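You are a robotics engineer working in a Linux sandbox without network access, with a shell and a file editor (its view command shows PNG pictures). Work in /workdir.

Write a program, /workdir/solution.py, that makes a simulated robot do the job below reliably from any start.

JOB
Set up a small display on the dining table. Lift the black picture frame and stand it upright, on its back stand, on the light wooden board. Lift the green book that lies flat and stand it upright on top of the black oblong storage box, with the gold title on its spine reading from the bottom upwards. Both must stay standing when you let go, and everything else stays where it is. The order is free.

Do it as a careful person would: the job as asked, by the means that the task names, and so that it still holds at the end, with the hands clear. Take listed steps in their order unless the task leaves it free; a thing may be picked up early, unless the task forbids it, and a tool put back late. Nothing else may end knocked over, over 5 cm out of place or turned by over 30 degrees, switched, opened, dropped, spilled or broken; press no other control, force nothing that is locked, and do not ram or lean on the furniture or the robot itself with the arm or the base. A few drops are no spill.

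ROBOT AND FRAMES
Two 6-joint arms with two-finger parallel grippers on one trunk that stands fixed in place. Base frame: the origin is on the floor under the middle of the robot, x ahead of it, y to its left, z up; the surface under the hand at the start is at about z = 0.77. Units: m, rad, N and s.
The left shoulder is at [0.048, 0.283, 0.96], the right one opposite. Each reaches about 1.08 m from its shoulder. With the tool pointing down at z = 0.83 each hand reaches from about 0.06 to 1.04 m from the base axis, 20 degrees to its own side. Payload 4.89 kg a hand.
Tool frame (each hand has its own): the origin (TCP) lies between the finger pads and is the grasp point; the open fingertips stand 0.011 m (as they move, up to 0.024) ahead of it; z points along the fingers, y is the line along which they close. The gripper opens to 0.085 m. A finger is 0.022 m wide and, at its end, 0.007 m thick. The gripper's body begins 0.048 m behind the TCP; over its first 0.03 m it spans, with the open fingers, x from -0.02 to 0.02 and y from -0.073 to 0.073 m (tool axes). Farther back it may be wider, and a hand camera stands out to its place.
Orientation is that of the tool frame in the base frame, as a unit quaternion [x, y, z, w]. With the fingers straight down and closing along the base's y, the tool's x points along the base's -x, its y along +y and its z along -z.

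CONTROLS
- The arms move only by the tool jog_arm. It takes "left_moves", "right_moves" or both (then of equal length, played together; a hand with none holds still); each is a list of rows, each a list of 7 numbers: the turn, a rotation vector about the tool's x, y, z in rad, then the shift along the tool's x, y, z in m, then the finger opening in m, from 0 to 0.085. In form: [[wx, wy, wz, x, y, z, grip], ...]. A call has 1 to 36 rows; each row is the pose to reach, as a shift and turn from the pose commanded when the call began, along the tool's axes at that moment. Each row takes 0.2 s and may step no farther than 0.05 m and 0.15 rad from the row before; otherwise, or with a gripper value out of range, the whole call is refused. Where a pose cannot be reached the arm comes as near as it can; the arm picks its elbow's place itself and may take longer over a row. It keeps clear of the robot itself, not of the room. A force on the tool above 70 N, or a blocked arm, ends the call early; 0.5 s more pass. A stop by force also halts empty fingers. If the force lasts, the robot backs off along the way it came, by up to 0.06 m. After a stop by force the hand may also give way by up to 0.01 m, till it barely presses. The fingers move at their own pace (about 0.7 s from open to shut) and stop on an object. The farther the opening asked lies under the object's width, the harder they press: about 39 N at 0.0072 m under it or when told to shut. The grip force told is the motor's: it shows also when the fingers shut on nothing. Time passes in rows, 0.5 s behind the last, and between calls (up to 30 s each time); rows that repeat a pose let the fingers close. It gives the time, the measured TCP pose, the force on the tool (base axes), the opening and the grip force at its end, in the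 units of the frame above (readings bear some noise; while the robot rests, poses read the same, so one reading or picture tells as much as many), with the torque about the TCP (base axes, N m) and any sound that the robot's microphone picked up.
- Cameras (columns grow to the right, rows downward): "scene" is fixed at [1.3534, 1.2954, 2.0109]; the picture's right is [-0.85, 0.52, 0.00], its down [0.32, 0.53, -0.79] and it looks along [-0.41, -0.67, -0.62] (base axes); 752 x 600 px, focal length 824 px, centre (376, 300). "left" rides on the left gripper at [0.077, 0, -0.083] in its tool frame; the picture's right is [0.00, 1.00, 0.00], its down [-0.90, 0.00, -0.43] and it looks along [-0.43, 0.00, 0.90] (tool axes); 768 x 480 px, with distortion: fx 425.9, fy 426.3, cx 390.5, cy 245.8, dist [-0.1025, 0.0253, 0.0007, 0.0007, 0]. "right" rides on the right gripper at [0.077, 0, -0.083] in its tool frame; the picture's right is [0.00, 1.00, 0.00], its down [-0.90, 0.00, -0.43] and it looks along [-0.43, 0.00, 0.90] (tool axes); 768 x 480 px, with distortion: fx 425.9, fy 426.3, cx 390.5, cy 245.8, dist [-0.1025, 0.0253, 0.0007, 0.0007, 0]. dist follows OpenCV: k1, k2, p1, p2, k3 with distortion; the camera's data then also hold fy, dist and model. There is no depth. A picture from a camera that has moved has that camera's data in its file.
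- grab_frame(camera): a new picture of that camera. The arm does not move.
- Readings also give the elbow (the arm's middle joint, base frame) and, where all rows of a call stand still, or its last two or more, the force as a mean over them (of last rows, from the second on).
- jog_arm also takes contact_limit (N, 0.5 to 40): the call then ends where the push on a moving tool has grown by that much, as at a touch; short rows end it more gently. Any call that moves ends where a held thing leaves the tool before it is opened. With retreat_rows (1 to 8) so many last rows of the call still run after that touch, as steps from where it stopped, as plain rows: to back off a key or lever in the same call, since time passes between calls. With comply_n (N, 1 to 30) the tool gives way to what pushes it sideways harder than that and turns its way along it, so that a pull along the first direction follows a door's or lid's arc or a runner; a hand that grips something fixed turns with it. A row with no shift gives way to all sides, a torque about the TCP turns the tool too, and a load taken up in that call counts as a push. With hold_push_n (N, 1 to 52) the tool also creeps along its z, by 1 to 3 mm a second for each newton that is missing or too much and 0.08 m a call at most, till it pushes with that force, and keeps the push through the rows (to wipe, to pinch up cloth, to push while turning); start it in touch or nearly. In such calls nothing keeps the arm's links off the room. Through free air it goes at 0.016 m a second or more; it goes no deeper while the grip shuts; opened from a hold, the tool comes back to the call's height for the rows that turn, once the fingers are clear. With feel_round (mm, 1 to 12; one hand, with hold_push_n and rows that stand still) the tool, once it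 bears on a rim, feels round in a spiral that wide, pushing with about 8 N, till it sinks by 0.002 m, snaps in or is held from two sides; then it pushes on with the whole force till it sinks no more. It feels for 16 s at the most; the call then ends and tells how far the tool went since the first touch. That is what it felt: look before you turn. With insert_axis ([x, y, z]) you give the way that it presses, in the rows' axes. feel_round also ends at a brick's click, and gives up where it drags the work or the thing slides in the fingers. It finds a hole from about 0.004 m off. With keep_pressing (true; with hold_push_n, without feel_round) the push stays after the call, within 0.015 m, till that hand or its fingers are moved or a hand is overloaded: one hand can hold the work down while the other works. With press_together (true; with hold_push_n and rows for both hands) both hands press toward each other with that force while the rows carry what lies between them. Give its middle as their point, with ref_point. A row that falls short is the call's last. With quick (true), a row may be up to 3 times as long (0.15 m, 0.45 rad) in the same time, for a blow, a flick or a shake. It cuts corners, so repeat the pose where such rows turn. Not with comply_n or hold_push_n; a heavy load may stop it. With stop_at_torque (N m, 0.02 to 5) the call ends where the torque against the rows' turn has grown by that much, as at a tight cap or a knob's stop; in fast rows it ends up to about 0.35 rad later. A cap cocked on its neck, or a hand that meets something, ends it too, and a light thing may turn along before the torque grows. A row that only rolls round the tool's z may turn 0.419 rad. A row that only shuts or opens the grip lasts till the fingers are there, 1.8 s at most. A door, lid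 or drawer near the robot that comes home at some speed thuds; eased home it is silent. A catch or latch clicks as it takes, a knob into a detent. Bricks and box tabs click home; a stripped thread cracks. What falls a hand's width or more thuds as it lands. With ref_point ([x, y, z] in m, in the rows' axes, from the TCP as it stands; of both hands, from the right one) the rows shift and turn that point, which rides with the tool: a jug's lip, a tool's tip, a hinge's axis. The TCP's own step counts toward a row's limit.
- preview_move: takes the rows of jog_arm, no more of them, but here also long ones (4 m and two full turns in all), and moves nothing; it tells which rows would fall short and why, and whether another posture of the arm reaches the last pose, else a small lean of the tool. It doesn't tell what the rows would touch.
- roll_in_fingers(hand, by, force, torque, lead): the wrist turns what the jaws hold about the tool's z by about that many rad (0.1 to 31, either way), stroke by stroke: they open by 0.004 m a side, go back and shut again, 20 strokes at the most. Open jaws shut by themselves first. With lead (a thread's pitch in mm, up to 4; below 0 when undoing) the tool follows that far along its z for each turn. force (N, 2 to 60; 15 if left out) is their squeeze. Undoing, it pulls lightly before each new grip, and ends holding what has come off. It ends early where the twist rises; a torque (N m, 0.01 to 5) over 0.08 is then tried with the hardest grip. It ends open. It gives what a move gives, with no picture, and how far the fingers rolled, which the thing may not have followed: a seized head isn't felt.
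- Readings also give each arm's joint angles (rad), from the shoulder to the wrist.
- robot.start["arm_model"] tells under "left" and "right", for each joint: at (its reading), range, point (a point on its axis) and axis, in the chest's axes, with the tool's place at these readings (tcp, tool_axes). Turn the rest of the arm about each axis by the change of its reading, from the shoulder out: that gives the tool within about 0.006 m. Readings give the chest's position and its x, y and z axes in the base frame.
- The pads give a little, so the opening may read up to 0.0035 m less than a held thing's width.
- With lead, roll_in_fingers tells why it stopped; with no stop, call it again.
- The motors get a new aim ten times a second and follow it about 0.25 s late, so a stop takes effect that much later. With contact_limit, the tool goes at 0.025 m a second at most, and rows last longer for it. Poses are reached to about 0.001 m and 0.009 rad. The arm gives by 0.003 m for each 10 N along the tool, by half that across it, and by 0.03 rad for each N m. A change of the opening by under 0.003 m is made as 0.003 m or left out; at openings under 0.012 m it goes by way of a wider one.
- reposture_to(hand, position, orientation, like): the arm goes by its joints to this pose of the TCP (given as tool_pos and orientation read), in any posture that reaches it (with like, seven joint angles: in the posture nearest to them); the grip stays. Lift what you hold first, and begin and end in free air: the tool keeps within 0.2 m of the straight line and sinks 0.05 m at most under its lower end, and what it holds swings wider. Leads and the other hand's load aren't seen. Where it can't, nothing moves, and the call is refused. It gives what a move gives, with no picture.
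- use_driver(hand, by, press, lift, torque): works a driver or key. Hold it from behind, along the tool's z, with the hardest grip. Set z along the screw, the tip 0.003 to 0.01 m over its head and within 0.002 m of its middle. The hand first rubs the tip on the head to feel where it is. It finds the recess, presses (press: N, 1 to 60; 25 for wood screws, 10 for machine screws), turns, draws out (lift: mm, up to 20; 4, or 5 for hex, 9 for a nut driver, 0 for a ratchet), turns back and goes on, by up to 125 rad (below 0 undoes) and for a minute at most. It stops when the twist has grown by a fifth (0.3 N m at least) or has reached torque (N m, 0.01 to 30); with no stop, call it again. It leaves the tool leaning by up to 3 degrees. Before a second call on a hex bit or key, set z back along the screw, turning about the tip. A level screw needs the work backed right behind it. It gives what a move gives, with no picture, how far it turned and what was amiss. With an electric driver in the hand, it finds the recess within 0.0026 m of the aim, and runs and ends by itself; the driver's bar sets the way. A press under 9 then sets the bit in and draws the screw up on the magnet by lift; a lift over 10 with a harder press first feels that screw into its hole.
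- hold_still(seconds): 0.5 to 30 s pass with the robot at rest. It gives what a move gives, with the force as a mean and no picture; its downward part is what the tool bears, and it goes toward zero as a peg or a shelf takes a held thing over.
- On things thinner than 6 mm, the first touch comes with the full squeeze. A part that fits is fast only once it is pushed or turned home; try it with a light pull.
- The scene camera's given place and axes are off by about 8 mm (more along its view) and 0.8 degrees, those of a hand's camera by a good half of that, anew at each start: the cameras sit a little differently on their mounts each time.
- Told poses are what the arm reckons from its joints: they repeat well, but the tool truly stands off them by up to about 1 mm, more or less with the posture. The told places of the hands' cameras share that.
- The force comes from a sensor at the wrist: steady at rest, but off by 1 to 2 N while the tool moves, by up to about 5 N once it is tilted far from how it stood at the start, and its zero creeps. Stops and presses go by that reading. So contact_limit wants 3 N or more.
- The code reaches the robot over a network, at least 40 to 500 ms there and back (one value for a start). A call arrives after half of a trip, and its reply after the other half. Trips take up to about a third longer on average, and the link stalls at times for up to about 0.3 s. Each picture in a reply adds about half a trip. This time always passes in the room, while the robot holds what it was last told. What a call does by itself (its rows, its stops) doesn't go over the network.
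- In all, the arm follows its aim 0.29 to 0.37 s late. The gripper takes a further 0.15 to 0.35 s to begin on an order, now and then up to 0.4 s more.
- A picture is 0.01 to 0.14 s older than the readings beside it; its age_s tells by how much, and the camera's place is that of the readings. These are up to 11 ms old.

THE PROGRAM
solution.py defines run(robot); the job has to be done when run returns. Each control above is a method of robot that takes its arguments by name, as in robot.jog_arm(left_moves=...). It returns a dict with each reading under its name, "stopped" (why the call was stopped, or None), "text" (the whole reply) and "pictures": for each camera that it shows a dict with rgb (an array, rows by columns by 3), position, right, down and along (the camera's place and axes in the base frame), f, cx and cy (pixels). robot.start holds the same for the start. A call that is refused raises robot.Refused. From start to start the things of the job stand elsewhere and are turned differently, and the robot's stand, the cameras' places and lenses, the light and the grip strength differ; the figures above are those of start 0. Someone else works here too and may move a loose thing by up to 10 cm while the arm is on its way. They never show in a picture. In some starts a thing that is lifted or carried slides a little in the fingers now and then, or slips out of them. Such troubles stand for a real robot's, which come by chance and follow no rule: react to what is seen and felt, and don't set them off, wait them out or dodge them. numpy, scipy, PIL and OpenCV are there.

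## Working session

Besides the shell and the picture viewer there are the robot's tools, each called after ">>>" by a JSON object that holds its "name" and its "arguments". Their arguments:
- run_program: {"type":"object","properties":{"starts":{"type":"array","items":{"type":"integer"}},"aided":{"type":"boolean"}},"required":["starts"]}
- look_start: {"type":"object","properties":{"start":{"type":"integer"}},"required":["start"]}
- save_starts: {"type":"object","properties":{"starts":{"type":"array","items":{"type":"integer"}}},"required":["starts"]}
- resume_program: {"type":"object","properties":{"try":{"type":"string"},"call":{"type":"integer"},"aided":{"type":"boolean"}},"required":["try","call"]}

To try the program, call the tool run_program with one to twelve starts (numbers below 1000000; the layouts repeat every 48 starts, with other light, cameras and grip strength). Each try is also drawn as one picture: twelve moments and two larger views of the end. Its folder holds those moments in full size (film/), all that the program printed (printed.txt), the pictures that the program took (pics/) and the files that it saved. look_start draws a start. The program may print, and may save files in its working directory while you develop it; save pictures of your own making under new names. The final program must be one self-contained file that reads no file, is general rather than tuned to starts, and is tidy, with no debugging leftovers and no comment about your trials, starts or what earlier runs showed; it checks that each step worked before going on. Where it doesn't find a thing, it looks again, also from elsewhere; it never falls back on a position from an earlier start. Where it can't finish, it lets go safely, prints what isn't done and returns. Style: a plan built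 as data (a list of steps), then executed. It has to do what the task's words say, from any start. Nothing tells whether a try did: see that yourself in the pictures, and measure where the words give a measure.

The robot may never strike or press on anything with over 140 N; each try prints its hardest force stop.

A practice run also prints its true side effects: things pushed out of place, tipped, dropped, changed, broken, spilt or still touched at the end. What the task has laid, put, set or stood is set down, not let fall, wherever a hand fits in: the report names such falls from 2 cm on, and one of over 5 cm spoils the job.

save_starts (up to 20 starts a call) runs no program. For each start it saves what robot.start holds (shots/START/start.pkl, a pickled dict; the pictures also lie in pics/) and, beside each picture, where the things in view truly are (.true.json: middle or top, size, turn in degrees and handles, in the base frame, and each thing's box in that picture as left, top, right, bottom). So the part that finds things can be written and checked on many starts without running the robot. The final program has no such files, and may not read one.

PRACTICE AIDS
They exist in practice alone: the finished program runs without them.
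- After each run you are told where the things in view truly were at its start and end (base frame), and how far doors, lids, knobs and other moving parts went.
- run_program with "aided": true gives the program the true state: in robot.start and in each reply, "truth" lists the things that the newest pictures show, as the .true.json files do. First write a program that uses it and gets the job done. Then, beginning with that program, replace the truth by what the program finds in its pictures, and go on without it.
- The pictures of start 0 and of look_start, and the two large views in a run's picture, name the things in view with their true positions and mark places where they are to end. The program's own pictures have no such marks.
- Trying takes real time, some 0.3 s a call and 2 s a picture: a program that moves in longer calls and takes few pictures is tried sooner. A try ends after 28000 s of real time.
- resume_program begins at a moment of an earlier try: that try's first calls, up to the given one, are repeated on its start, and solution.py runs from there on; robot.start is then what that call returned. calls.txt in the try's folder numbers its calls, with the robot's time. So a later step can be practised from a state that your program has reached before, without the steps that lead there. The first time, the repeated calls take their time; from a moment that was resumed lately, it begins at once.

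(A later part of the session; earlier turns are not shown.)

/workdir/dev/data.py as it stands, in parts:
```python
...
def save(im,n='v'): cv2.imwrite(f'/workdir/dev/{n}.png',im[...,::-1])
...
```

```bash
cd /workdir && cat dev/title.py; echo ------; cat dev/mont.py; ls runs/030_start473723 runs/030_start473723/film; ls runs/030_start473723/pics | tail -5
```

```text
import sys,glob,json,numpy as np,cv2
from PIL import Image, ImageDraw
dirs=sys.argv[1:]
W=Image.new('RGB',(4*460,((len(dirs)+3)//4)*230))
for k,d in enumerate(dirs):
    P=[(f,json.load(open(f))) for f in sorted(glob.glob(d+'/pics/*_left.json'))]
    P=[(f,j.get('camera',j)) for f,j in P]
    f,j=[(f,j) for f,j in P if j['along'][1]<-0.6 and j['position'][2]<1.25 and j['position'][1]>0.3][0]
    eye=np.array(j['position']); R=np.array([j['right'],j['down'],j['along']])
    c=eye+np.array(j['along'])*(eye[2]-0.933)/-j['along'][2]
    # first later picture with the camera at the book's own height: the hand is at the end that it takes
    low=[np.array(q['position']) for g,q in P if g>f and q['position'][2]<0.97][:1]
    px=lambda p:(lambda l:(j['cx']+j['f']*l[0]/l[2],j['cy']+j['f']*l[1]/l[2]))(R@(p-eye))
    im=Image.open(f[:-5]+'.png').convert('RGB'); 
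    end=c+np.array([0.11*np.sign(low[0][0]-c[0]),0.02,0]); x,y=px(end); ImageDraw.Draw(im).ellipse((x-7,y-7,x+7,y+7),fill=(255,0,255))
    im=im.crop((190,130,590,330)).rotate(180).resize((460,230),Image.LANCZOS); ImageDraw.Draw(im).text((4,4),d.split('start')[1],fill=(255,255,0))
    W.paste(im,(460*(k%4),230*(k//4)))
W.save('dev/v.png')
------
import pickle,cv2,numpy as np,sys,glob
def looks(run): return pickle.load(open(f'/workdir/runs/{run}/looks.pkl','rb'))
def img(p): return cv2.imdecode(p['rgb'],1)
def row(l,h=300):
    ims=[img(l['pictures'][c]) for c in ('scene','left','right')]
    return np.hstack([cv2.resize(i,(int(i.shape[1]*h/i.shape[0]),h),interpolation=cv2.INTER_AREA) for i in ims])
if __name__=='__main__':
    tag=sys.argv[1]; rows=[]
    for r in sys.argv[2:]:
        for l in looks(r):
            if l['tag']==tag: rows.append(row(l)); break
    cv2.imwrite('/workdir/dev/v.png',np.vstack(rows)[...,::-1])
runs/030_start473723:
calls.txt
film
film.png
pics
printed.txt
solution.py

runs/030_start473723/film:
00_0s.png
01_38s.png
02_62s.png
03_98s.png
04_127s.png
05_166s.png
06_203s.png
07_231s.png
08_262s.png
09_297s.png
10_323s.png
11_343s.png
258_scene.png
259_left.json
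259_left.png
260_right.json
260_right.png
```

```bash
cd /workdir && python dev/title.py runs/030_start* && cat > dev/ends.py <<'E'
import sys,glob
from PIL import Image, ImageDraw
dirs=sys.argv[1:]
w,h=470,375
W=Image.new('RGB',(4*w,((len(dirs)+3)//4)*h))
for k,d in enumerate(dirs):
    f=sorted(glob.glob(d+'/film/*.png'))[-1]
    im=Image.open(f).convert('RGB').resize((w,h),Image.LANCZOS)
    ImageDraw.Draw(im).text((4,4),d.split('start')[1],fill=(255,255,0))
    W.paste(im,(w*(k%4),h*(k//4)))
W.save('dev/v1.png')
E
python dev/ends.py runs/030_start*
```

```text
(no output)
```

View /workdir/dev/v.png

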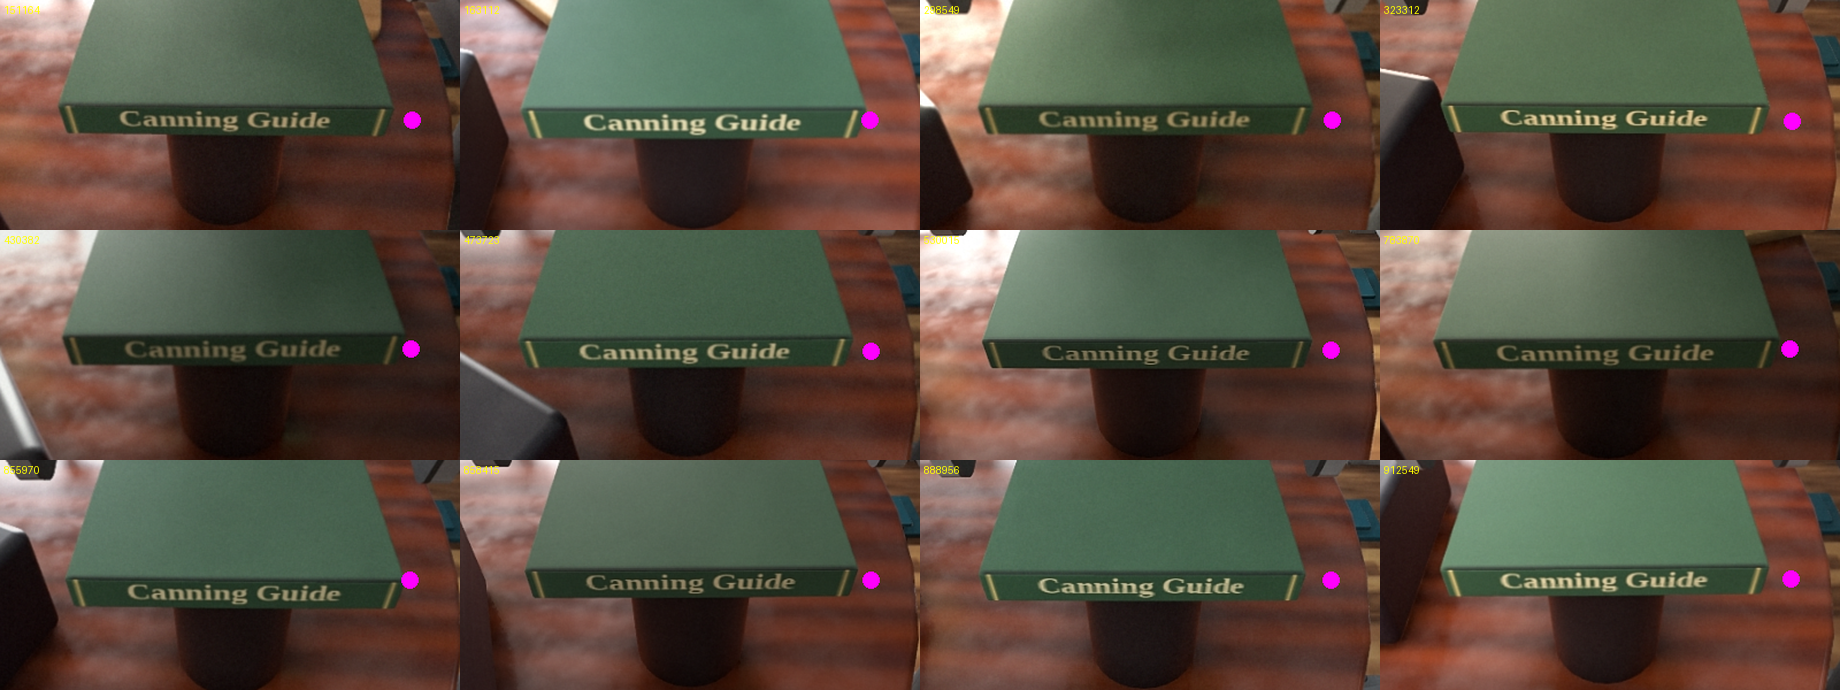

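View /workdir/dev/v1.png

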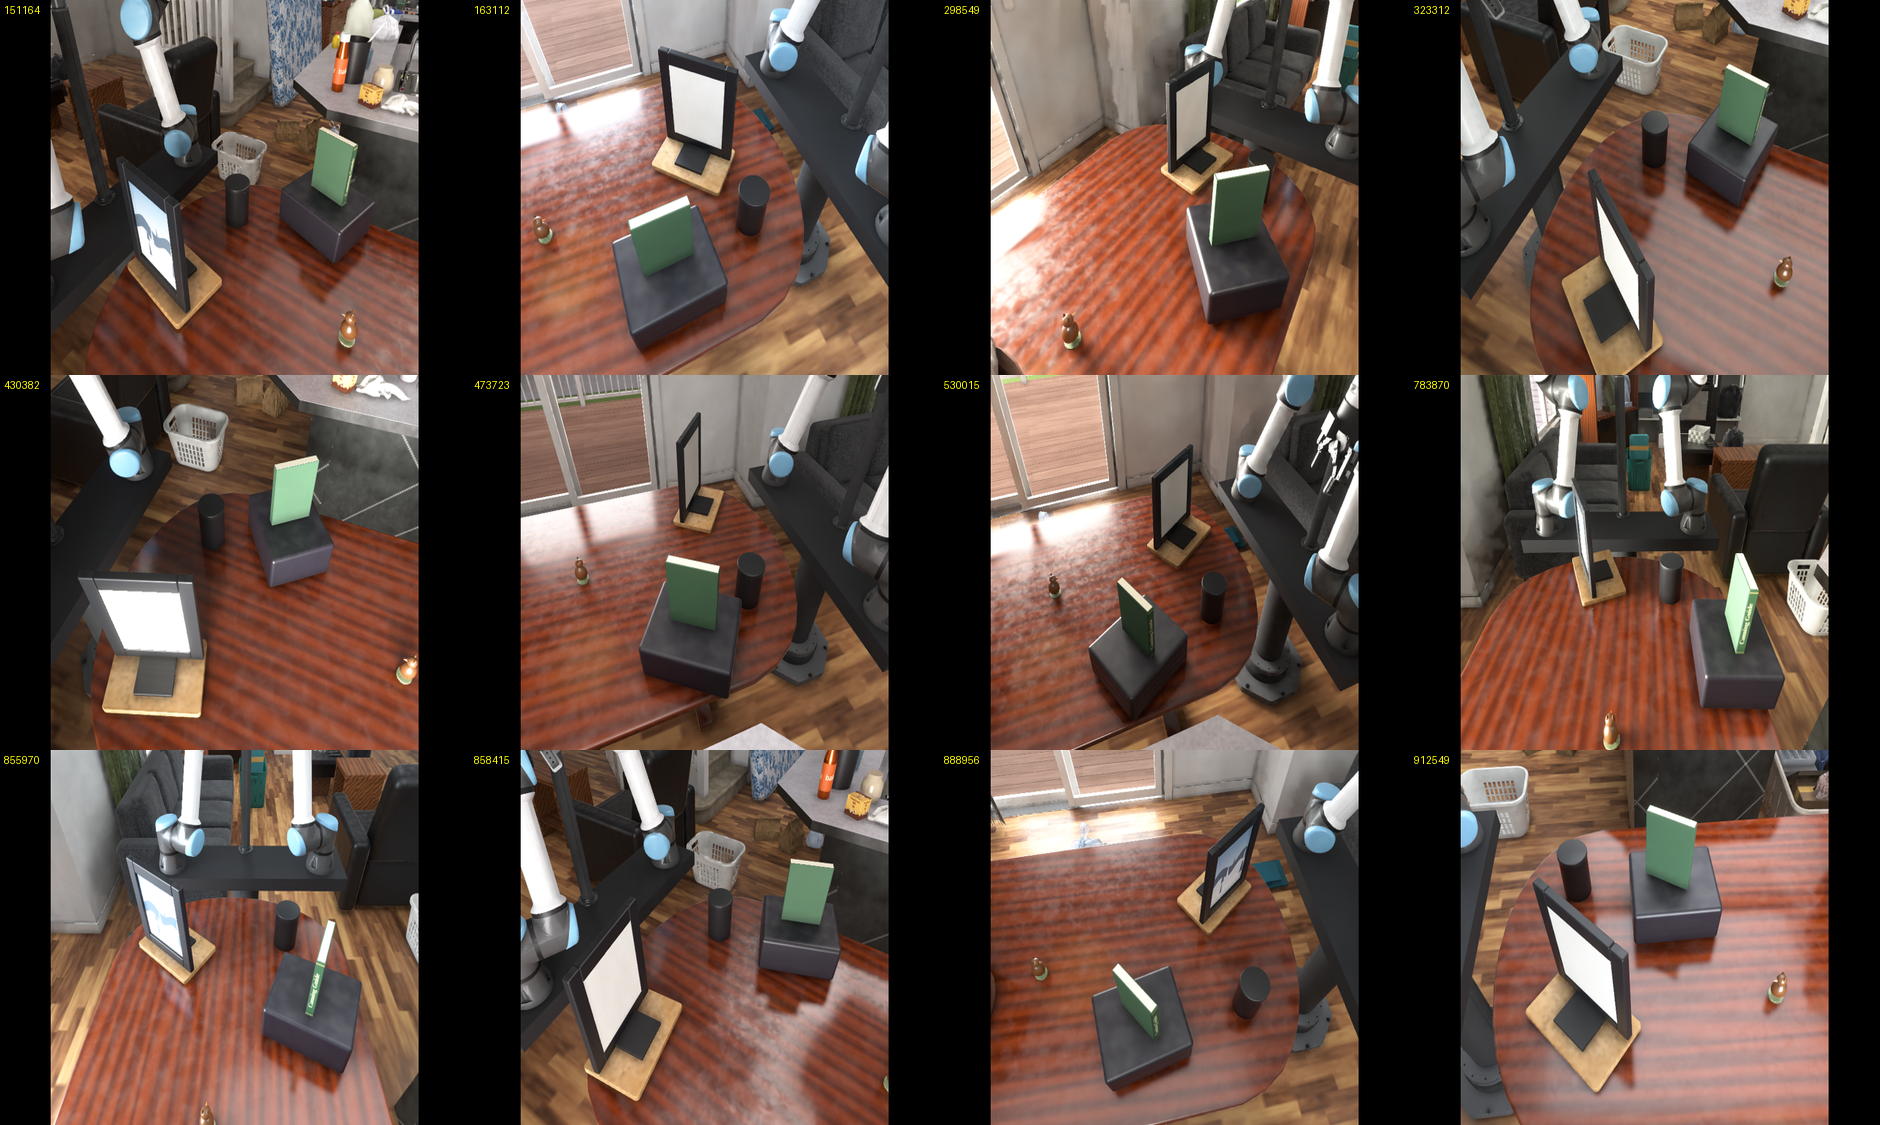

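>>> {"name": "run_program", "arguments": {"starts": [972238,546529,493641,789735,540688,973338,292678,463991,584991,238932,583877,258593], "aided": false}}

```text
start 972238: the program ran to its end; ended at 257 s after 129 calls; force stops 0; side effects: none; picture: runs/031_start972238/film.png
truly, at the start (base frame, m): standing picture middle [1.087, -0.269, 0.935], turned 37.0 degrees; board top [0.435, -0.064, 0.79], turned 20.0 degrees; book middle [0.52, 0.18, 0.933], turned -179.0 degrees; black storage box middle [0.772, 0.324, 0.832], turned -179.0 degrees; tea canister middle [0.52, 0.18, 0.837], turned 180.0 degrees; wooden board middle [0.435, -0.064, 0.78], turned 20.0 degrees
truly, at the end (base frame, m): standing picture middle [0.438, -0.061, 0.955], turned 20.0 degrees; board top [0.435, -0.064, 0.79], turned 20.0 degrees; book middle [0.771, 0.324, 0.995], turned 91.0 degrees; black storage box middle [0.772, 0.324, 0.832], turned -179.0 degrees
Done: the frame upright on the board.
Done: the book upright on the box.

start 546529: the program ran to its end; ended at 212 s after 109 calls; force stops 0; side effects: none; picture: runs/031_start546529/film.png
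truly, at the start (base frame, m): standing picture middle [0.815, -0.211, 0.935], turned 64.0 degrees; board top [0.472, -0.153, 0.79], turned 0.0 degrees; book middle [0.52, 0.13, 0.933], turned -179.0 degrees; black storage box middle [0.9, 0.209, 0.832], turned 145.0 degrees; tea canister middle [0.52, 0.13, 0.837], turned 180.0 degrees; wooden board middle [0.472, -0.153, 0.78], turned 0.0 degrees
truly, at the end (base frame, m): standing picture middle [0.474, -0.153, 0.955], turned 0.0 degrees; board top [0.472, -0.153, 0.79], turned 0.0 degrees; book middle [0.898, 0.21, 0.995], turned -124.0 degrees; black storage box middle [0.9, 0.209, 0.832], turned 145.0 degrees
Done: the frame upright on the board.
Done: the book upright on the box.

start 493641: the program ran to its end; ended at 196 s after 109 calls; force stops 0; side effects: none; picture: runs/031_start493641/film.png
truly, at the start (base frame, m): standing picture middle [0.834, -0.224, 0.935], turned 55.0 degrees; board top [0.501, -0.222, 0.79], turned 3.0 degrees; book middle [0.47, 0.13, 0.933], turned -179.0 degrees; black storage box middle [0.746, 0.263, 0.832], turned -84.0 degrees; tea canister middle [0.47, 0.13, 0.837], turned 180.0 degrees; wooden board middle [0.501, -0.222, 0.78], turned 3.0 degrees
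truly, at the end (base frame, m): standing picture middle [0.502, -0.218, 0.955], turned 3.0 degrees; board top [0.501, -0.222, 0.79], turned 3.0 degrees; book middle [0.747, 0.266, 0.995], turned 6.0 degrees; black storage box middle [0.746, 0.263, 0.832], turned -84.0 degrees
Done: the frame upright on the board.
Done: the book upright on the box.

start 789735: the program ran to its end; ended at 216 s after 113 calls; force stops 0; side effects: none; picture: runs/031_start789735/film.png
truly, at the start (base frame, m): standing picture middle [0.957, -0.476, 0.935], turned 36.0 degrees; board top [0.509, -0.312, 0.79], turned 30.0 degrees; book middle [0.57, 0.13, 0.933], turned -179.0 degrees; black storage box middle [0.811, 0.304, 0.832], turned 174.0 degrees; tea canister middle [0.57, 0.13, 0.837], turned 180.0 degrees
truly, at the end (base frame, m): standing picture middle [0.509, -0.31, 0.955], turned 30.0 degrees; board top [0.509, -0.312, 0.79], turned 30.0 degrees; book middle [0.81, 0.305, 0.995], turned 175.0 degrees; black storage box middle [0.811, 0.304, 0.832], turned 174.0 degrees
Done: the frame upright on the board.
Done: the book upright on the box.

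start 540688: the program ran to its end; ended at 219 s after 124 calls; force stops 0; side effects: none; picture: runs/031_start540688/film.png
truly, at the start (base frame, m): standing picture middle [1.086, -0.208, 0.935], turned -6.0 degrees; board top [0.555, -0.363, 0.79], turned 51.0 degrees; book middle [0.52, 0.18, 0.933], turned -179.0 degrees; black storage box middle [0.799, 0.321, 0.832], turned 113.0 degrees; tea canister middle [0.52, 0.18, 0.837], turned -180.0 degrees; wooden board middle [0.555, -0.363, 0.78], turned 51.0 degrees
truly, at the end (base frame, m): standing picture middle [0.555, -0.362, 0.955], turned 51.0 degrees; board top [0.555, -0.363, 0.79], turned 51.0 degrees; book middle [0.8, 0.322, 0.995], turned 113.0 degrees; black storage box middle [0.799, 0.321, 0.832], turned 113.0 degrees
Done: the frame upright on the board.
Done: the book upright on the box.

start 973338: the program ran to its end; ended at 182 s after 109 calls; force stops 0; side effects: none; picture: runs/031_start973338/film.png
truly, at the start (base frame, m): standing picture middle [0.917, -0.387, 0.935], turned -108.0 degrees; board top [0.568, -0.367, 0.79], turned -48.0 degrees; book middle [0.47, 0.18, 0.933], turned -179.0 degrees; black storage box middle [0.802, 0.303, 0.832], turned -80.0 degrees; tea canister middle [0.47, 0.18, 0.837], turned 180.0 degrees; wooden board middle [0.568, -0.367, 0.78], turned -48.0 degrees
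truly, at the end (base frame, m): standing picture middle [0.57, -0.368, 0.955], turned -47.0 degrees; board top [0.568, -0.367, 0.79], turned -48.0 degrees; book middle [0.803, 0.301, 0.995], turned 99.0 degrees; black storage box middle [0.802, 0.303, 0.832], turned -80.0 degrees
Done: the frame upright on the board.
Done: the book upright on the box.

start 292678: the program ran to its end; ended at 246 s after 144 calls; force stops 0; side effects: none; picture: runs/031_start292678/film.png
truly, at the start (base frame, m): standing picture middle [0.913, -0.298, 0.935], turned 32.0 degrees; board top [0.501, -0.094, 0.79], turned -24.0 degrees; book middle [0.52, 0.18, 0.933], turned -179.0 degrees; black storage box middle [0.926, 0.195, 0.832], turned 42.0 degrees; tea canister middle [0.52, 0.18, 0.837], turned 180.0 degrees; wooden board middle [0.501, -0.094, 0.78], turned -24.0 degrees
truly, at the end (base frame, m): standing picture middle [0.504, -0.092, 0.955], turned -24.0 degrees; board top [0.501, -0.094, 0.79], turned -24.0 degrees; book middle [0.926, 0.195, 0.995], turned 41.0 degrees; black storage box middle [0.926, 0.195, 0.832], turned 42.0 degrees
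Done: the frame upright on the board.
Done: the book upright on the box.

start 463991: the program ran to its end; ended at 218 s after 114 calls; force stops 0; side effects: none; picture: runs/031_start463991/film.png
truly, at the start (base frame, m): standing picture middle [0.749, -0.362, 0.935], turned -75.0 degrees; board top [0.406, -0.072, 0.79], turned -60.0 degrees; book middle [0.47, 0.23, 0.933], turned -179.0 degrees; black storage box middle [0.85, 0.377, 0.832], turned 101.0 degrees; tea canister middle [0.47, 0.23, 0.837], turned 180.0 degrees
truly, at the end (base frame, m): standing picture middle [0.407, -0.07, 0.955], turned -59.0 degrees; board top [0.406, -0.072, 0.79], turned -60.0 degrees; book middle [0.849, 0.377, 0.995], turned 101.0 degrees; black storage box middle [0.85, 0.377, 0.832], turned 101.0 degrees
Done: the frame upright on the board.
Done: the book upright on the box.

start 584991: the program ran to its end; ended at 226 s after 105 calls; force stops 0; side effects: none; picture: runs/031_start584991/film.png
truly, at the start (base frame, m): standing picture middle [0.684, -0.196, 0.935], turned -93.0 degrees; board top [0.481, -0.275, 0.79], turned 90.0 degrees; book middle [0.52, 0.13, 0.933], turned -179.0 degrees; black storage box middle [0.892, 0.175, 0.832], turned 89.0 degrees; tea canister middle [0.52, 0.13, 0.837], turned 180.0 degrees; wooden board middle [0.481, -0.275, 0.78], turned 90.0 degrees
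truly, at the end (base frame, m): standing picture middle [0.482, -0.275, 0.955], turned -90.0 degrees; board top [0.481, -0.275, 0.79], turned 90.0 degrees; book middle [0.893, 0.174, 0.995], turned -136.0 degrees; black storage box middle [0.892, 0.175, 0.832], turned 89.0 degrees
Done: the frame upright on the board.
Done: the book upright on the box.

start 238932: the program ran to its end; ended at 211 s after 112 calls; force stops 0; side effects: none; picture: runs/031_start238932/film.png
truly, at the start (base frame, m): standing picture middle [0.884, -0.247, 0.935], turned 83.0 degrees; board top [0.4, -0.138, 0.79], turned 59.0 degrees; book middle [0.52, 0.18, 0.933], turned -179.0 degrees; black storage box middle [0.832, 0.309, 0.832], turned 31.0 degrees; tea canister middle [0.52, 0.18, 0.837], turned 180.0 degrees; wooden board middle [0.4, -0.138, 0.78], turned 59.0 degrees
truly, at the end (base frame, m): standing picture middle [0.401, -0.136, 0.955], turned 59.0 degrees; board top [0.4, -0.138, 0.79], turned 59.0 degrees; book middle [0.832, 0.311, 0.995], turned 121.0 degrees; black storage box middle [0.832, 0.309, 0.832], turned 31.0 degrees
Done: the frame upright on the board.
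Done: the book upright on the box.

start 583877: the program ran to its end; ended at 193 s after 109 calls; force stops 0; side effects: none; picture: runs/031_start583877/film.png
truly, at the start (base frame, m): standing picture middle [0.77, -0.437, 0.935], turned -83.0 degrees; board top [0.458, -0.156, 0.79], turned 163.0 degrees; book middle [0.52, 0.18, 0.933], turned -179.0 degrees; black storage box middle [0.803, 0.229, 0.832], turned 107.0 degrees; tea canister middle [0.52, 0.18, 0.837], turned 180.0 degrees; wooden board middle [0.458, -0.156, 0.78], turned 163.0 degrees
truly, at the end (base frame, m): standing picture middle [0.46, -0.155, 0.955], turned -16.0 degrees; board top [0.458, -0.156, 0.79], turned 163.0 degrees; book middle [0.804, 0.229, 0.995], turned 107.0 degrees; black storage box middle [0.803, 0.229, 0.832], turned 107.0 degrees
Done: the frame upright on the board.
Done: the book upright on the box.

start 258593: the program ran to its end; ended at 269 s after 151 calls; force stops 0; side effects: none; picture: runs/031_start258593/film.png
truly, at the start (base frame, m): standing picture middle [1.075, -0.389, 0.935], turned -135.0 degrees; board top [0.501, -0.096, 0.79], turned -48.0 degrees; book middle [0.57, 0.18, 0.933], turned -179.0 degrees; black storage box middle [0.879, 0.294, 0.832], turned 154.0 degrees; tea canister middle [0.57, 0.18, 0.837], turned 180.0 degrees; wooden board middle [0.501, -0.096, 0.78], turned -48.0 degrees
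truly, at the end (base frame, m): standing picture middle [0.501, -0.096, 0.955], turned -48.0 degrees; board top [0.501, -0.096, 0.79], turned -48.0 degrees; book middle [0.877, 0.294, 0.995], turned 63.0 degrees; black storage box middle [0.879, 0.294, 0.832], turned 154.0 degrees
frame: the frame has slid toward the fingertips
Done: the frame upright on the board.
Done: the book upright on the box.
```

>>> {"name": "run_program", "arguments": {"starts": [596435,653224,126579,665154,113348,426854,705115,305472,881596,395018,110381,570578], "aided": false}}

```text
start 596435: the program ran to its end; ended at 225 s after 108 calls; force stops 0; side effects: none; picture: runs/032_start596435/film.png
truly, at the start (base frame, m): standing picture middle [0.9, -0.076, 0.935], turned 113.0 degrees; board top [0.442, -0.13, 0.79], turned 168.0 degrees; book middle [0.52, 0.18, 0.933], turned -179.0 degrees; black storage box middle [0.83, 0.261, 0.832], turned -6.0 degrees; wooden board middle [0.442, -0.13, 0.78], turned 168.0 degrees; tea canister middle [0.52, 0.18, 0.837], turned 180.0 degrees
truly, at the end (base frame, m): standing picture middle [0.442, -0.131, 0.955], turned 168.0 degrees; board top [0.442, -0.13, 0.79], turned 168.0 degrees; book middle [0.824, 0.262, 0.995], turned 83.0 degrees; black storage box middle [0.83, 0.261, 0.832], turned -6.0 degrees
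Done: the frame upright on the board.
Done: the book upright on the box.

start 653224: the program ran to its end; ended at 164 s after 109 calls; force stops 0; side effects: none; picture: runs/032_start653224/film.png
truly, at the start (base frame, m): standing picture middle [0.926, -0.201, 0.935], turned 60.0 degrees; board top [0.595, -0.249, 0.79], turned -99.0 degrees; book middle [0.47, 0.18, 0.933], turned -179.0 degrees; black storage box middle [0.83, 0.202, 0.832], turned -142.0 degrees; tea canister middle [0.47, 0.18, 0.837], turned 180.0 degrees; wooden board middle [0.595, -0.249, 0.78], turned -99.0 degrees
truly, at the end (base frame, m): standing picture middle [0.596, -0.244, 0.955], turned 80.0 degrees; board top [0.595, -0.249, 0.79], turned -99.0 degrees; book middle [0.83, 0.202, 0.995], turned 38.0 degrees; black storage box middle [0.83, 0.202, 0.832], turned -142.0 degrees
Done: the frame upright on the board.
Done: the book upright on the box.

start 126579: the program ran to its end; ended at 179 s after 110 calls; force stops 0; side effects: none; picture: runs/032_start126579/film.png
truly, at the start (base frame, m): standing picture middle [0.929, -0.293, 0.935], turned -163.0 degrees; board top [0.57, -0.135, 0.79], turned -1.0 degrees; book middle [0.57, 0.18, 0.933], turned -179.0 degrees; black storage box middle [0.837, 0.2, 0.832], turned -57.0 degrees; tea canister middle [0.57, 0.18, 0.837], turned 180.0 degrees; wooden board middle [0.57, -0.135, 0.78], turned -1.0 degrees
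truly, at the end (base frame, m): standing picture middle [0.57, -0.135, 0.955], turned -1.0 degrees; board top [0.57, -0.135, 0.79], turned -1.0 degrees; book middle [0.837, 0.2, 0.995], turned 124.0 degrees; black storage box middle [0.837, 0.2, 0.832], turned -57.0 degrees
Done: the frame upright on the board.
Done: the book upright on the box.

start 665154: the program ran to its end; ended at 220 s after 113 calls; force stops 0; side effects: none; picture: runs/032_start665154/film.png
truly, at the start (base frame, m): standing picture middle [1.057, -0.3, 0.935], turned -166.0 degrees; board top [0.545, -0.117, 0.79], turned -141.0 degrees; book middle [0.52, 0.18, 0.933], turned -179.0 degrees; black storage box middle [0.835, 0.328, 0.832], turned -174.0 degrees; tea canister middle [0.52, 0.18, 0.837], turned 180.0 degrees
truly, at the end (base frame, m): standing picture middle [0.547, -0.118, 0.955], turned -141.0 degrees; board top [0.545, -0.117, 0.79], turned -141.0 degrees; book middle [0.837, 0.329, 0.995], turned 96.0 degrees; black storage box middle [0.835, 0.328, 0.832], turned -174.0 degrees
Done: the frame upright on the board.
Done: the book upright on the box.

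start 113348: the program ran to its end; ended at 213 s after 113 calls; force stops 0; side effects: none; picture: runs/032_start113348/film.png
truly, at the start (base frame, m): standing picture middle [0.885, -0.344, 0.935], turned -87.0 degrees; board top [0.46, -0.083, 0.79], turned 163.0 degrees; book middle [0.57, 0.18, 0.933], turned -179.0 degrees; black storage box middle [0.912, 0.253, 0.832], turned -72.0 degrees; tea canister middle [0.57, 0.18, 0.837], turned 180.0 degrees; wooden board middle [0.46, -0.083, 0.78], turned 163.0 degrees
truly, at the end (base frame, m): standing picture middle [0.462, -0.082, 0.955], turned -16.0 degrees; board top [0.46, -0.083, 0.79], turned 163.0 degrees; book middle [0.912, 0.252, 0.995], turned -133.0 degrees; black storage box middle [0.912, 0.253, 0.832], turned -72.0 degrees
Done: the frame upright on the board.
Done: the book upright on the box.

start 426854: the program ran to its end; ended at 186 s after 110 calls; force stops 0; side effects: none; picture: runs/032_start426854/film.png
truly, at the start (base frame, m): standing picture middle [0.985, -0.327, 0.935], turned -54.0 degrees; board top [0.689, -0.253, 0.79], turned -71.0 degrees; book middle [0.47, 0.13, 0.933], turned -179.0 degrees; black storage box middle [0.829, 0.204, 0.832], turned 21.0 degrees; tea canister middle [0.47, 0.13, 0.837], turned 180.0 degrees; wooden board middle [0.689, -0.253, 0.78], turned -71.0 degrees
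truly, at the end (base frame, m): standing picture middle [0.69, -0.253, 0.955], turned -71.0 degrees; board top [0.689, -0.253, 0.79], turned -71.0 degrees; book middle [0.829, 0.203, 0.995], turned 21.0 degrees; black storage box middle [0.829, 0.204, 0.832], turned 21.0 degrees
Done: the frame upright on the board.
Done: the book upright on the box.

start 705115: the program ran to its end; ended at 214 s after 110 calls; force stops 0; side effects: none; picture: runs/032_start705115/film.png
truly, at the start (base frame, m): standing picture middle [0.787, -0.405, 0.935], turned -151.0 degrees; board top [0.408, -0.347, 0.79], turned 66.0 degrees; book middle [0.47, 0.13, 0.933], turned -179.0 degrees; black storage box middle [0.827, 0.216, 0.832], turned -164.0 degrees; tea canister middle [0.47, 0.13, 0.837], turned 180.0 degrees
truly, at the end (base frame, m): standing picture middle [0.411, -0.344, 0.955], turned -114.0 degrees; board top [0.408, -0.347, 0.79], turned 66.0 degrees; book middle [0.826, 0.217, 0.995], turned 16.0 degrees; black storage box middle [0.827, 0.216, 0.832], turned -164.0 degrees
Done: the frame upright on the board.
Done: the book upright on the box.

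start 305472: the program ran to its end; ended at 166 s after 113 calls; force stops 0; side effects: none; picture: runs/032_start305472/film.png
truly, at the start (base frame, m): standing picture middle [0.906, -0.077, 0.935], turned -92.0 degrees; board top [0.545, -0.216, 0.79], turned -40.0 degrees; book middle [0.52, 0.23, 0.933], turned -179.0 degrees; black storage box middle [0.881, 0.292, 0.832], turned 80.0 degrees; tea canister middle [0.52, 0.23, 0.837], turned 180.0 degrees; wooden board middle [0.545, -0.216, 0.78], turned -40.0 degrees
truly, at the end (base frame, m): standing picture middle [0.546, -0.215, 0.955], turned -40.0 degrees; board top [0.545, -0.216, 0.79], turned -40.0 degrees; book middle [0.882, 0.292, 0.995], turned 80.0 degrees; black storage box middle [0.881, 0.292, 0.832], turned 80.0 degrees
Done: the frame upright on the board.
Done: the book upright on the box.

start 881596: the program ran to its end; ended at 211 s after 114 calls; force stops 0; side effects: none; picture: runs/032_start881596/film.png
truly, at the start (base frame, m): standing picture middle [0.81, -0.383, 0.935], turned -113.0 degrees; board top [0.461, -0.206, 0.79], turned -110.0 degrees; book middle [0.47, 0.13, 0.933], turned -179.0 degrees; black storage box middle [0.802, 0.19, 0.832], turned 75.0 degrees; wooden board middle [0.461, -0.206, 0.78], turned -110.0 degrees; tea canister middle [0.47, 0.13, 0.837], turned -180.0 degrees
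truly, at the end (base frame, m): standing picture middle [0.462, -0.207, 0.955], turned -110.0 degrees; board top [0.461, -0.206, 0.79], turned -110.0 degrees; book middle [0.802, 0.191, 0.995], turned 75.0 degrees; black storage box middle [0.802, 0.19, 0.832], turned 75.0 degrees
Done: the frame upright on the board.
Done: the book upright on the box.

start 395018: the program ran to its end; ended at 256 s after 123 calls; force stops 0; side effects: none; picture: runs/032_start395018/film.png
truly, at the start (base frame, m): standing picture middle [0.773, -0.429, 0.935], turned -151.0 degrees; board top [0.521, -0.086, 0.79], turned 76.0 degrees; book middle [0.57, 0.18, 0.933], turned -179.0 degrees; black storage box middle [0.966, 0.295, 0.832], turned -54.0 degrees; tea canister middle [0.57, 0.18, 0.837], turned 180.0 degrees; wooden board middle [0.521, -0.086, 0.78], turned 76.0 degrees
truly, at the end (base frame, m): standing picture middle [0.523, -0.088, 0.955], turned -104.0 degrees; board top [0.521, -0.086, 0.79], turned 76.0 degrees; book middle [0.965, 0.295, 0.995], turned -144.0 degrees; black storage box middle [0.966, 0.295, 0.832], turned -54.0 degrees
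Done: the frame upright on the board.
Done: the book upright on the box.

start 110381: the program ran to its end; ended at 200 s after 109 calls; force stops 0; side effects: none; picture: runs/032_start110381/film.png
truly, at the start (base frame, m): standing picture middle [0.797, -0.348, 0.935], turned -83.0 degrees; board top [0.492, -0.369, 0.79], turned 176.0 degrees; book middle [0.52, 0.18, 0.933], turned -179.0 degrees; black storage box middle [0.866, 0.31, 0.832], turned -156.0 degrees; wooden board middle [0.492, -0.369, 0.78], turned 176.0 degrees; tea canister middle [0.52, 0.18, 0.837], turned 180.0 degrees
truly, at the end (base frame, m): standing picture middle [0.496, -0.37, 0.955], turned -4.0 degrees; board top [0.492, -0.369, 0.79], turned 176.0 degrees; book middle [0.866, 0.311, 0.995], turned 115.0 degrees; black storage box middle [0.866, 0.31, 0.832], turned -156.0 degrees
Done: the frame upright on the board.
Done: the book upright on the box.

start 570578: the program ran to its end; ended at 230 s after 111 calls; force stops 0; side effects: none; picture: runs/032_start570578/film.png
truly, at the start (base frame, m): standing picture middle [0.903, -0.165, 0.935], turned -72.0 degrees; board top [0.618, -0.37, 0.79], turned -105.0 degrees; book middle [0.47, 0.13, 0.933], turned -179.0 degrees; black storage box middle [0.831, 0.177, 0.832], turned -169.0 degrees; wooden board middle [0.618, -0.37, 0.78], turned -105.0 degrees; tea canister middle [0.47, 0.13, 0.837], turned 180.0 degrees
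truly, at the end (base frame, m): standing picture middle [0.621, -0.366, 0.955], turned -105.0 degrees; board top [0.618, -0.37, 0.79], turned -105.0 degrees; book middle [0.832, 0.178, 0.995], turned -169.0 degrees; black storage box middle [0.831, 0.177, 0.832], turned -169.0 degrees
Done: the frame upright on the board.
Done: the book upright on the box.
```

>>> {"name": "run_program", "arguments": {"starts": [334728,823590,760237,944980,846697,404049,847795,275259,209767,129549,470585,519082], "aided": false}}

```text
start 334728: the program ran to its end; ended at 232 s after 115 calls; force stops 0; side effects: none; picture: runs/033_start334728/film.png
truly, at the start (base frame, m): standing picture middle [1.047, -0.061, 0.935], turned -80.0 degrees; board top [0.575, -0.337, 0.79], turned 99.0 degrees; book middle [0.52, 0.23, 0.933], turned -179.0 degrees; black storage box middle [0.856, 0.31, 0.832], turned -47.0 degrees; tea canister middle [0.52, 0.23, 0.837], turned 180.0 degrees; wooden board middle [0.575, -0.337, 0.78], turned 99.0 degrees
truly, at the end (base frame, m): standing picture middle [0.577, -0.337, 0.955], turned -82.0 degrees; board top [0.575, -0.337, 0.79], turned 99.0 degrees; book middle [0.855, 0.311, 0.995], turned 134.0 degrees; black storage box middle [0.856, 0.31, 0.832], turned -47.0 degrees
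Done: the frame upright on the board.
Done: the book upright on the box.

start 823590: the program ran to its end; ended at 196 s after 109 calls; force stops 0; side effects: none; picture: runs/033_start823590/film.png
truly, at the start (base frame, m): standing picture middle [0.819, -0.091, 0.935], turned 125.0 degrees; board top [0.416, -0.085, 0.79], turned 27.0 degrees; book middle [0.52, 0.18, 0.933], turned -179.0 degrees; black storage box middle [0.77, 0.316, 0.832], turned -57.0 degrees; tea canister middle [0.52, 0.18, 0.837], turned 180.0 degrees; wooden board middle [0.416, -0.085, 0.78], turned 27.0 degrees
truly, at the end (base frame, m): standing picture middle [0.415, -0.084, 0.955], turned 27.0 degrees; board top [0.416, -0.085, 0.79], turned 27.0 degrees; book middle [0.772, 0.317, 0.995], turned 123.0 degrees; black storage box middle [0.77, 0.316, 0.832], turned -57.0 degrees
Done: the frame upright on the board.
Done: the book upright on the box.

start 760237: the program ran to its end; ended at 208 s after 106 calls; force stops 0; side effects: none; picture: runs/033_start760237/film.png
truly, at the start (base frame, m): standing picture middle [0.777, -0.137, 0.935], turned 91.0 degrees; board top [0.51, -0.198, 0.79], turned -38.0 degrees; book middle [0.52, 0.13, 0.933], turned -179.0 degrees; black storage box middle [0.813, 0.212, 0.832], turned -140.0 degrees; tea canister middle [0.52, 0.13, 0.837], turned 180.0 degrees; wooden board middle [0.51, -0.198, 0.78], turned -38.0 degrees
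truly, at the end (base frame, m): standing picture middle [0.511, -0.2, 0.955], turned 142.0 degrees; board top [0.51, -0.198, 0.79], turned -38.0 degrees; book middle [0.815, 0.213, 0.995], turned 130.0 degrees; black storage box middle [0.813, 0.212, 0.832], turned -140.0 degrees
Done: the frame upright on the board.
Done: the book upright on the box.

start 944980: the program ran to its end; ended at 332 s after 171 calls; force stops 0; side effects: none; picture: runs/033_start944980/film.png
truly, at the start (base frame, m): standing picture middle [0.999, -0.147, 0.935], turned 149.0 degrees; board top [0.524, -0.25, 0.79], turned -144.0 degrees; book middle [0.52, 0.13, 0.933], turned -179.0 degrees; black storage box middle [0.919, 0.251, 0.832], turned -138.0 degrees; tea canister middle [0.52, 0.13, 0.837], turned 180.0 degrees; wooden board middle [0.524, -0.25, 0.78], turned -144.0 degrees
truly, at the end (base frame, m): standing picture middle [0.525, -0.25, 0.955], turned 36.0 degrees; board top [0.524, -0.25, 0.79], turned -144.0 degrees; book middle [0.919, 0.251, 0.995], turned -138.0 degrees; black storage box middle [0.919, 0.251, 0.832], turned -138.0 degrees
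frame: the frame has slid toward the fingertips
Done: the frame upright on the board.
Done: the book upright on the box.

start 846697: the program ran to its end; ended at 227 s after 110 calls; force stops 0; side effects: none; picture: runs/033_start846697/film.png
truly, at the start (base frame, m): standing picture middle [0.765, -0.471, 0.935], turned -161.0 degrees; board top [0.484, -0.173, 0.79], turned 44.0 degrees; book middle [0.47, 0.13, 0.933], turned -179.0 degrees; black storage box middle [0.851, 0.234, 0.832], turned 16.0 degrees; tea canister middle [0.47, 0.13, 0.837], turned -180.0 degrees; wooden board middle [0.484, -0.173, 0.78], turned 44.0 degrees
truly, at the end (base frame, m): standing picture middle [0.485, -0.175, 0.955], turned -136.0 degrees; board top [0.484, -0.173, 0.79], turned 44.0 degrees; book middle [0.85, 0.236, 0.995], turned -164.0 degrees; black storage box middle [0.851, 0.234, 0.832], turned 16.0 degrees
Done: the frame upright on the board.
Done: the book upright on the box.

start 404049: the program ran to its end; ended at 194 s after 109 calls; force stops 0; side effects: none; picture: runs/033_start404049/film.png
truly, at the start (base frame, m): standing picture middle [0.839, -0.253, 0.935], turned -94.0 degrees; board top [0.547, -0.209, 0.79], turned 106.0 degrees; book middle [0.57, 0.23, 0.933], turned -179.0 degrees; black storage box middle [0.828, 0.278, 0.832], turned 150.0 degrees; tea canister middle [0.57, 0.23, 0.837], turned 180.0 degrees; wooden board middle [0.547, -0.209, 0.78], turned 106.0 degrees
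truly, at the end (base frame, m): standing picture middle [0.548, -0.209, 0.955], turned -74.0 degrees; board top [0.547, -0.209, 0.79], turned 106.0 degrees; book middle [0.828, 0.279, 0.995], turned 150.0 degrees; black storage box middle [0.828, 0.278, 0.832], turned 150.0 degrees
Done: the frame upright on the board.
Done: the book upright on the box.

start 847795: the program ran to its end; ended at 217 s after 105 calls; force stops 0; side effects: none; picture: runs/033_start847795/film.png
truly, at the start (base frame, m): standing picture middle [0.845, -0.14, 0.935], turned -116.0 degrees; board top [0.52, -0.277, 0.79], turned -121.0 degrees; book middle [0.52, 0.18, 0.933], turned -179.0 degrees; black storage box middle [0.789, 0.211, 0.832], turned -154.0 degrees; wooden board middle [0.52, -0.277, 0.78], turned -121.0 degrees; tea canister middle [0.52, 0.18, 0.837], turned 180.0 degrees
truly, at the end (base frame, m): standing picture middle [0.521, -0.278, 0.955], turned -121.0 degrees; board top [0.52, -0.277, 0.79], turned -121.0 degrees; book middle [0.789, 0.213, 0.995], turned 116.0 degrees; black storage box middle [0.789, 0.211, 0.832], turned -154.0 degrees
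Done: the frame upright on the board.
Done: the book upright on the box.

start 275259: the program ran to its end; ended at 284 s after 113 calls; force stops 0; side effects: none; picture: runs/033_start275259/film.png
truly, at the start (base frame, m): standing picture middle [0.929, -0.136, 0.935], turned -12.0 degrees; board top [0.444, -0.237, 0.79], turned -90.0 degrees; book middle [0.52, 0.23, 0.933], turned -179.0 degrees; black storage box middle [0.886, 0.316, 0.832], turned -14.0 degrees; tea canister middle [0.52, 0.23, 0.837], turned 180.0 degrees; wooden board middle [0.444, -0.237, 0.78], turned -90.0 degrees
truly, at the end (base frame, m): standing picture middle [0.445, -0.237, 0.955], turned -90.0 degrees; board top [0.444, -0.237, 0.79], turned -90.0 degrees; book middle [0.885, 0.318, 0.995], turned 76.0 degrees; black storage box middle [0.886, 0.316, 0.832], turned -14.0 degrees
Done: the frame upright on the board.
Done: the book upright on the box.

start 209767: the program ran to its end; ended at 201 s after 115 calls; force stops 0; side effects: none; picture: runs/033_start209767/film.png
truly, at the start (base frame, m): standing picture middle [0.926, -0.146, 0.935], turned -77.0 degrees; board top [0.458, -0.178, 0.79], turned 165.0 degrees; book middle [0.57, 0.18, 0.933], turned -179.0 degrees; black storage box middle [0.891, 0.275, 0.832], turned -109.0 degrees; wooden board middle [0.458, -0.178, 0.78], turned 165.0 degrees; tea canister middle [0.57, 0.18, 0.837], turned 180.0 degrees
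truly, at the end (base frame, m): standing picture middle [0.459, -0.177, 0.955], turned -14.0 degrees; board top [0.458, -0.178, 0.79], turned 165.0 degrees; book middle [0.891, 0.276, 0.995], turned 71.0 degrees; black storage box middle [0.891, 0.275, 0.832], turned -109.0 degrees
Done: the frame upright on the board.
Done: the book upright on the box.

start 129549: the program ran to its end; ended at 222 s after 120 calls; force stops 0; side effects: none; picture: runs/033_start129549/film.png
truly, at the start (base frame, m): standing picture middle [0.921, -0.405, 0.935], turned 97.0 degrees; board top [0.537, -0.257, 0.79], turned 20.0 degrees; book middle [0.52, 0.18, 0.933], turned -179.0 degrees; black storage box middle [0.809, 0.271, 0.832], turned 86.0 degrees; tea canister middle [0.52, 0.18, 0.837], turned 180.0 degrees
truly, at the end (base frame, m): standing picture middle [0.538, -0.258, 0.955], turned 20.0 degrees; board top [0.537, -0.257, 0.79], turned 20.0 degrees; book middle [0.805, 0.271, 0.995], turned 86.0 degrees; black storage box middle [0.809, 0.271, 0.832], turned 86.0 degrees
Done: the frame upright on the board.
Done: the book upright on the box.

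start 470585: the program ran to its end; ended at 189 s after 110 calls; force stops 0; side effects: none; picture: runs/033_start470585/film.png
truly, at the start (base frame, m): standing picture middle [0.716, -0.051, 0.935], turned 178.0 degrees; board top [0.422, -0.1, 0.79], turned -92.0 degrees; book middle [0.47, 0.23, 0.933], turned -179.0 degrees; black storage box middle [0.875, 0.296, 0.832], turned -170.0 degrees; tea canister middle [0.47, 0.23, 0.837], turned -180.0 degrees; wooden board middle [0.422, -0.1, 0.78], turned -92.0 degrees
truly, at the end (base frame, m): standing picture middle [0.422, -0.096, 0.955], turned 88.0 degrees; board top [0.422, -0.1, 0.79], turned -92.0 degrees; book middle [0.875, 0.296, 0.995], turned 100.0 degrees; black storage box middle [0.875, 0.296, 0.832], turned -170.0 degrees
Done: the frame upright on the board.
Done: the book upright on the box.

start 519082: the program ran to its end; ended at 234 s after 125 calls; force stops 0; side effects: none; picture: runs/033_start519082/film.png
truly, at the start (base frame, m): standing picture middle [1.054, -0.232, 0.935], turned 51.0 degrees; board top [0.639, -0.334, 0.79], turned -33.0 degrees; book middle [0.52, 0.18, 0.933], turned -179.0 degrees; black storage box middle [0.88, 0.35, 0.832], turned 176.0 degrees; tea canister middle [0.52, 0.18, 0.837], turned 180.0 degrees; wooden board middle [0.639, -0.334, 0.78], turned -33.0 degrees
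truly, at the end (base frame, m): standing picture middle [0.639, -0.334, 0.955], turned 147.0 degrees; book middle [0.878, 0.348, 0.995], turned 85.0 degrees; black storage box middle [0.88, 0.35, 0.832], turned 176.0 degrees
Done: the frame upright on the board.
Done: the book upright on the box.
```

```bash
cd /workdir && for r in 031 032 033; do python dev/title.py runs/${r}_start*; cp dev/v.png dev/title_$r.png; python dev/ends.py runs/${r}_start*; cp dev/v1.png dev/ends_$r.png; done
python - <<'E'
from PIL import Image
ims=[Image.open(f'/workdir/dev/title_{r}.png').resize((1380,517),Image.LANCZOS) for r in ('031','032','033')]
W=Image.new('RGB',(1380,517*3))
for i,m in enumerate(ims): W.paste(m,(0,517*i))
W.save('/workdir/dev/v.png')
E
for d in runs/03[0-3]_start*; do cmp -s $d/solution.py solution.py || echo differs $d; done; cat runs/03[0-3]_start*/printed.txt | sort | uniq -c; grep -l slid runs/03[0-3]_start*/printed.txt
```

```text
     48 Done: the book upright on the box.
     48 Done: the frame upright on the board.
      8 frame: the frame has slid toward the fingertips
runs/030_start151164/printed.txt
runs/030_start430382/printed.txt
runs/030_start473723/printed.txt
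runs/031_start258593/printed.txt
runs/033_start944980/printed.txt
```

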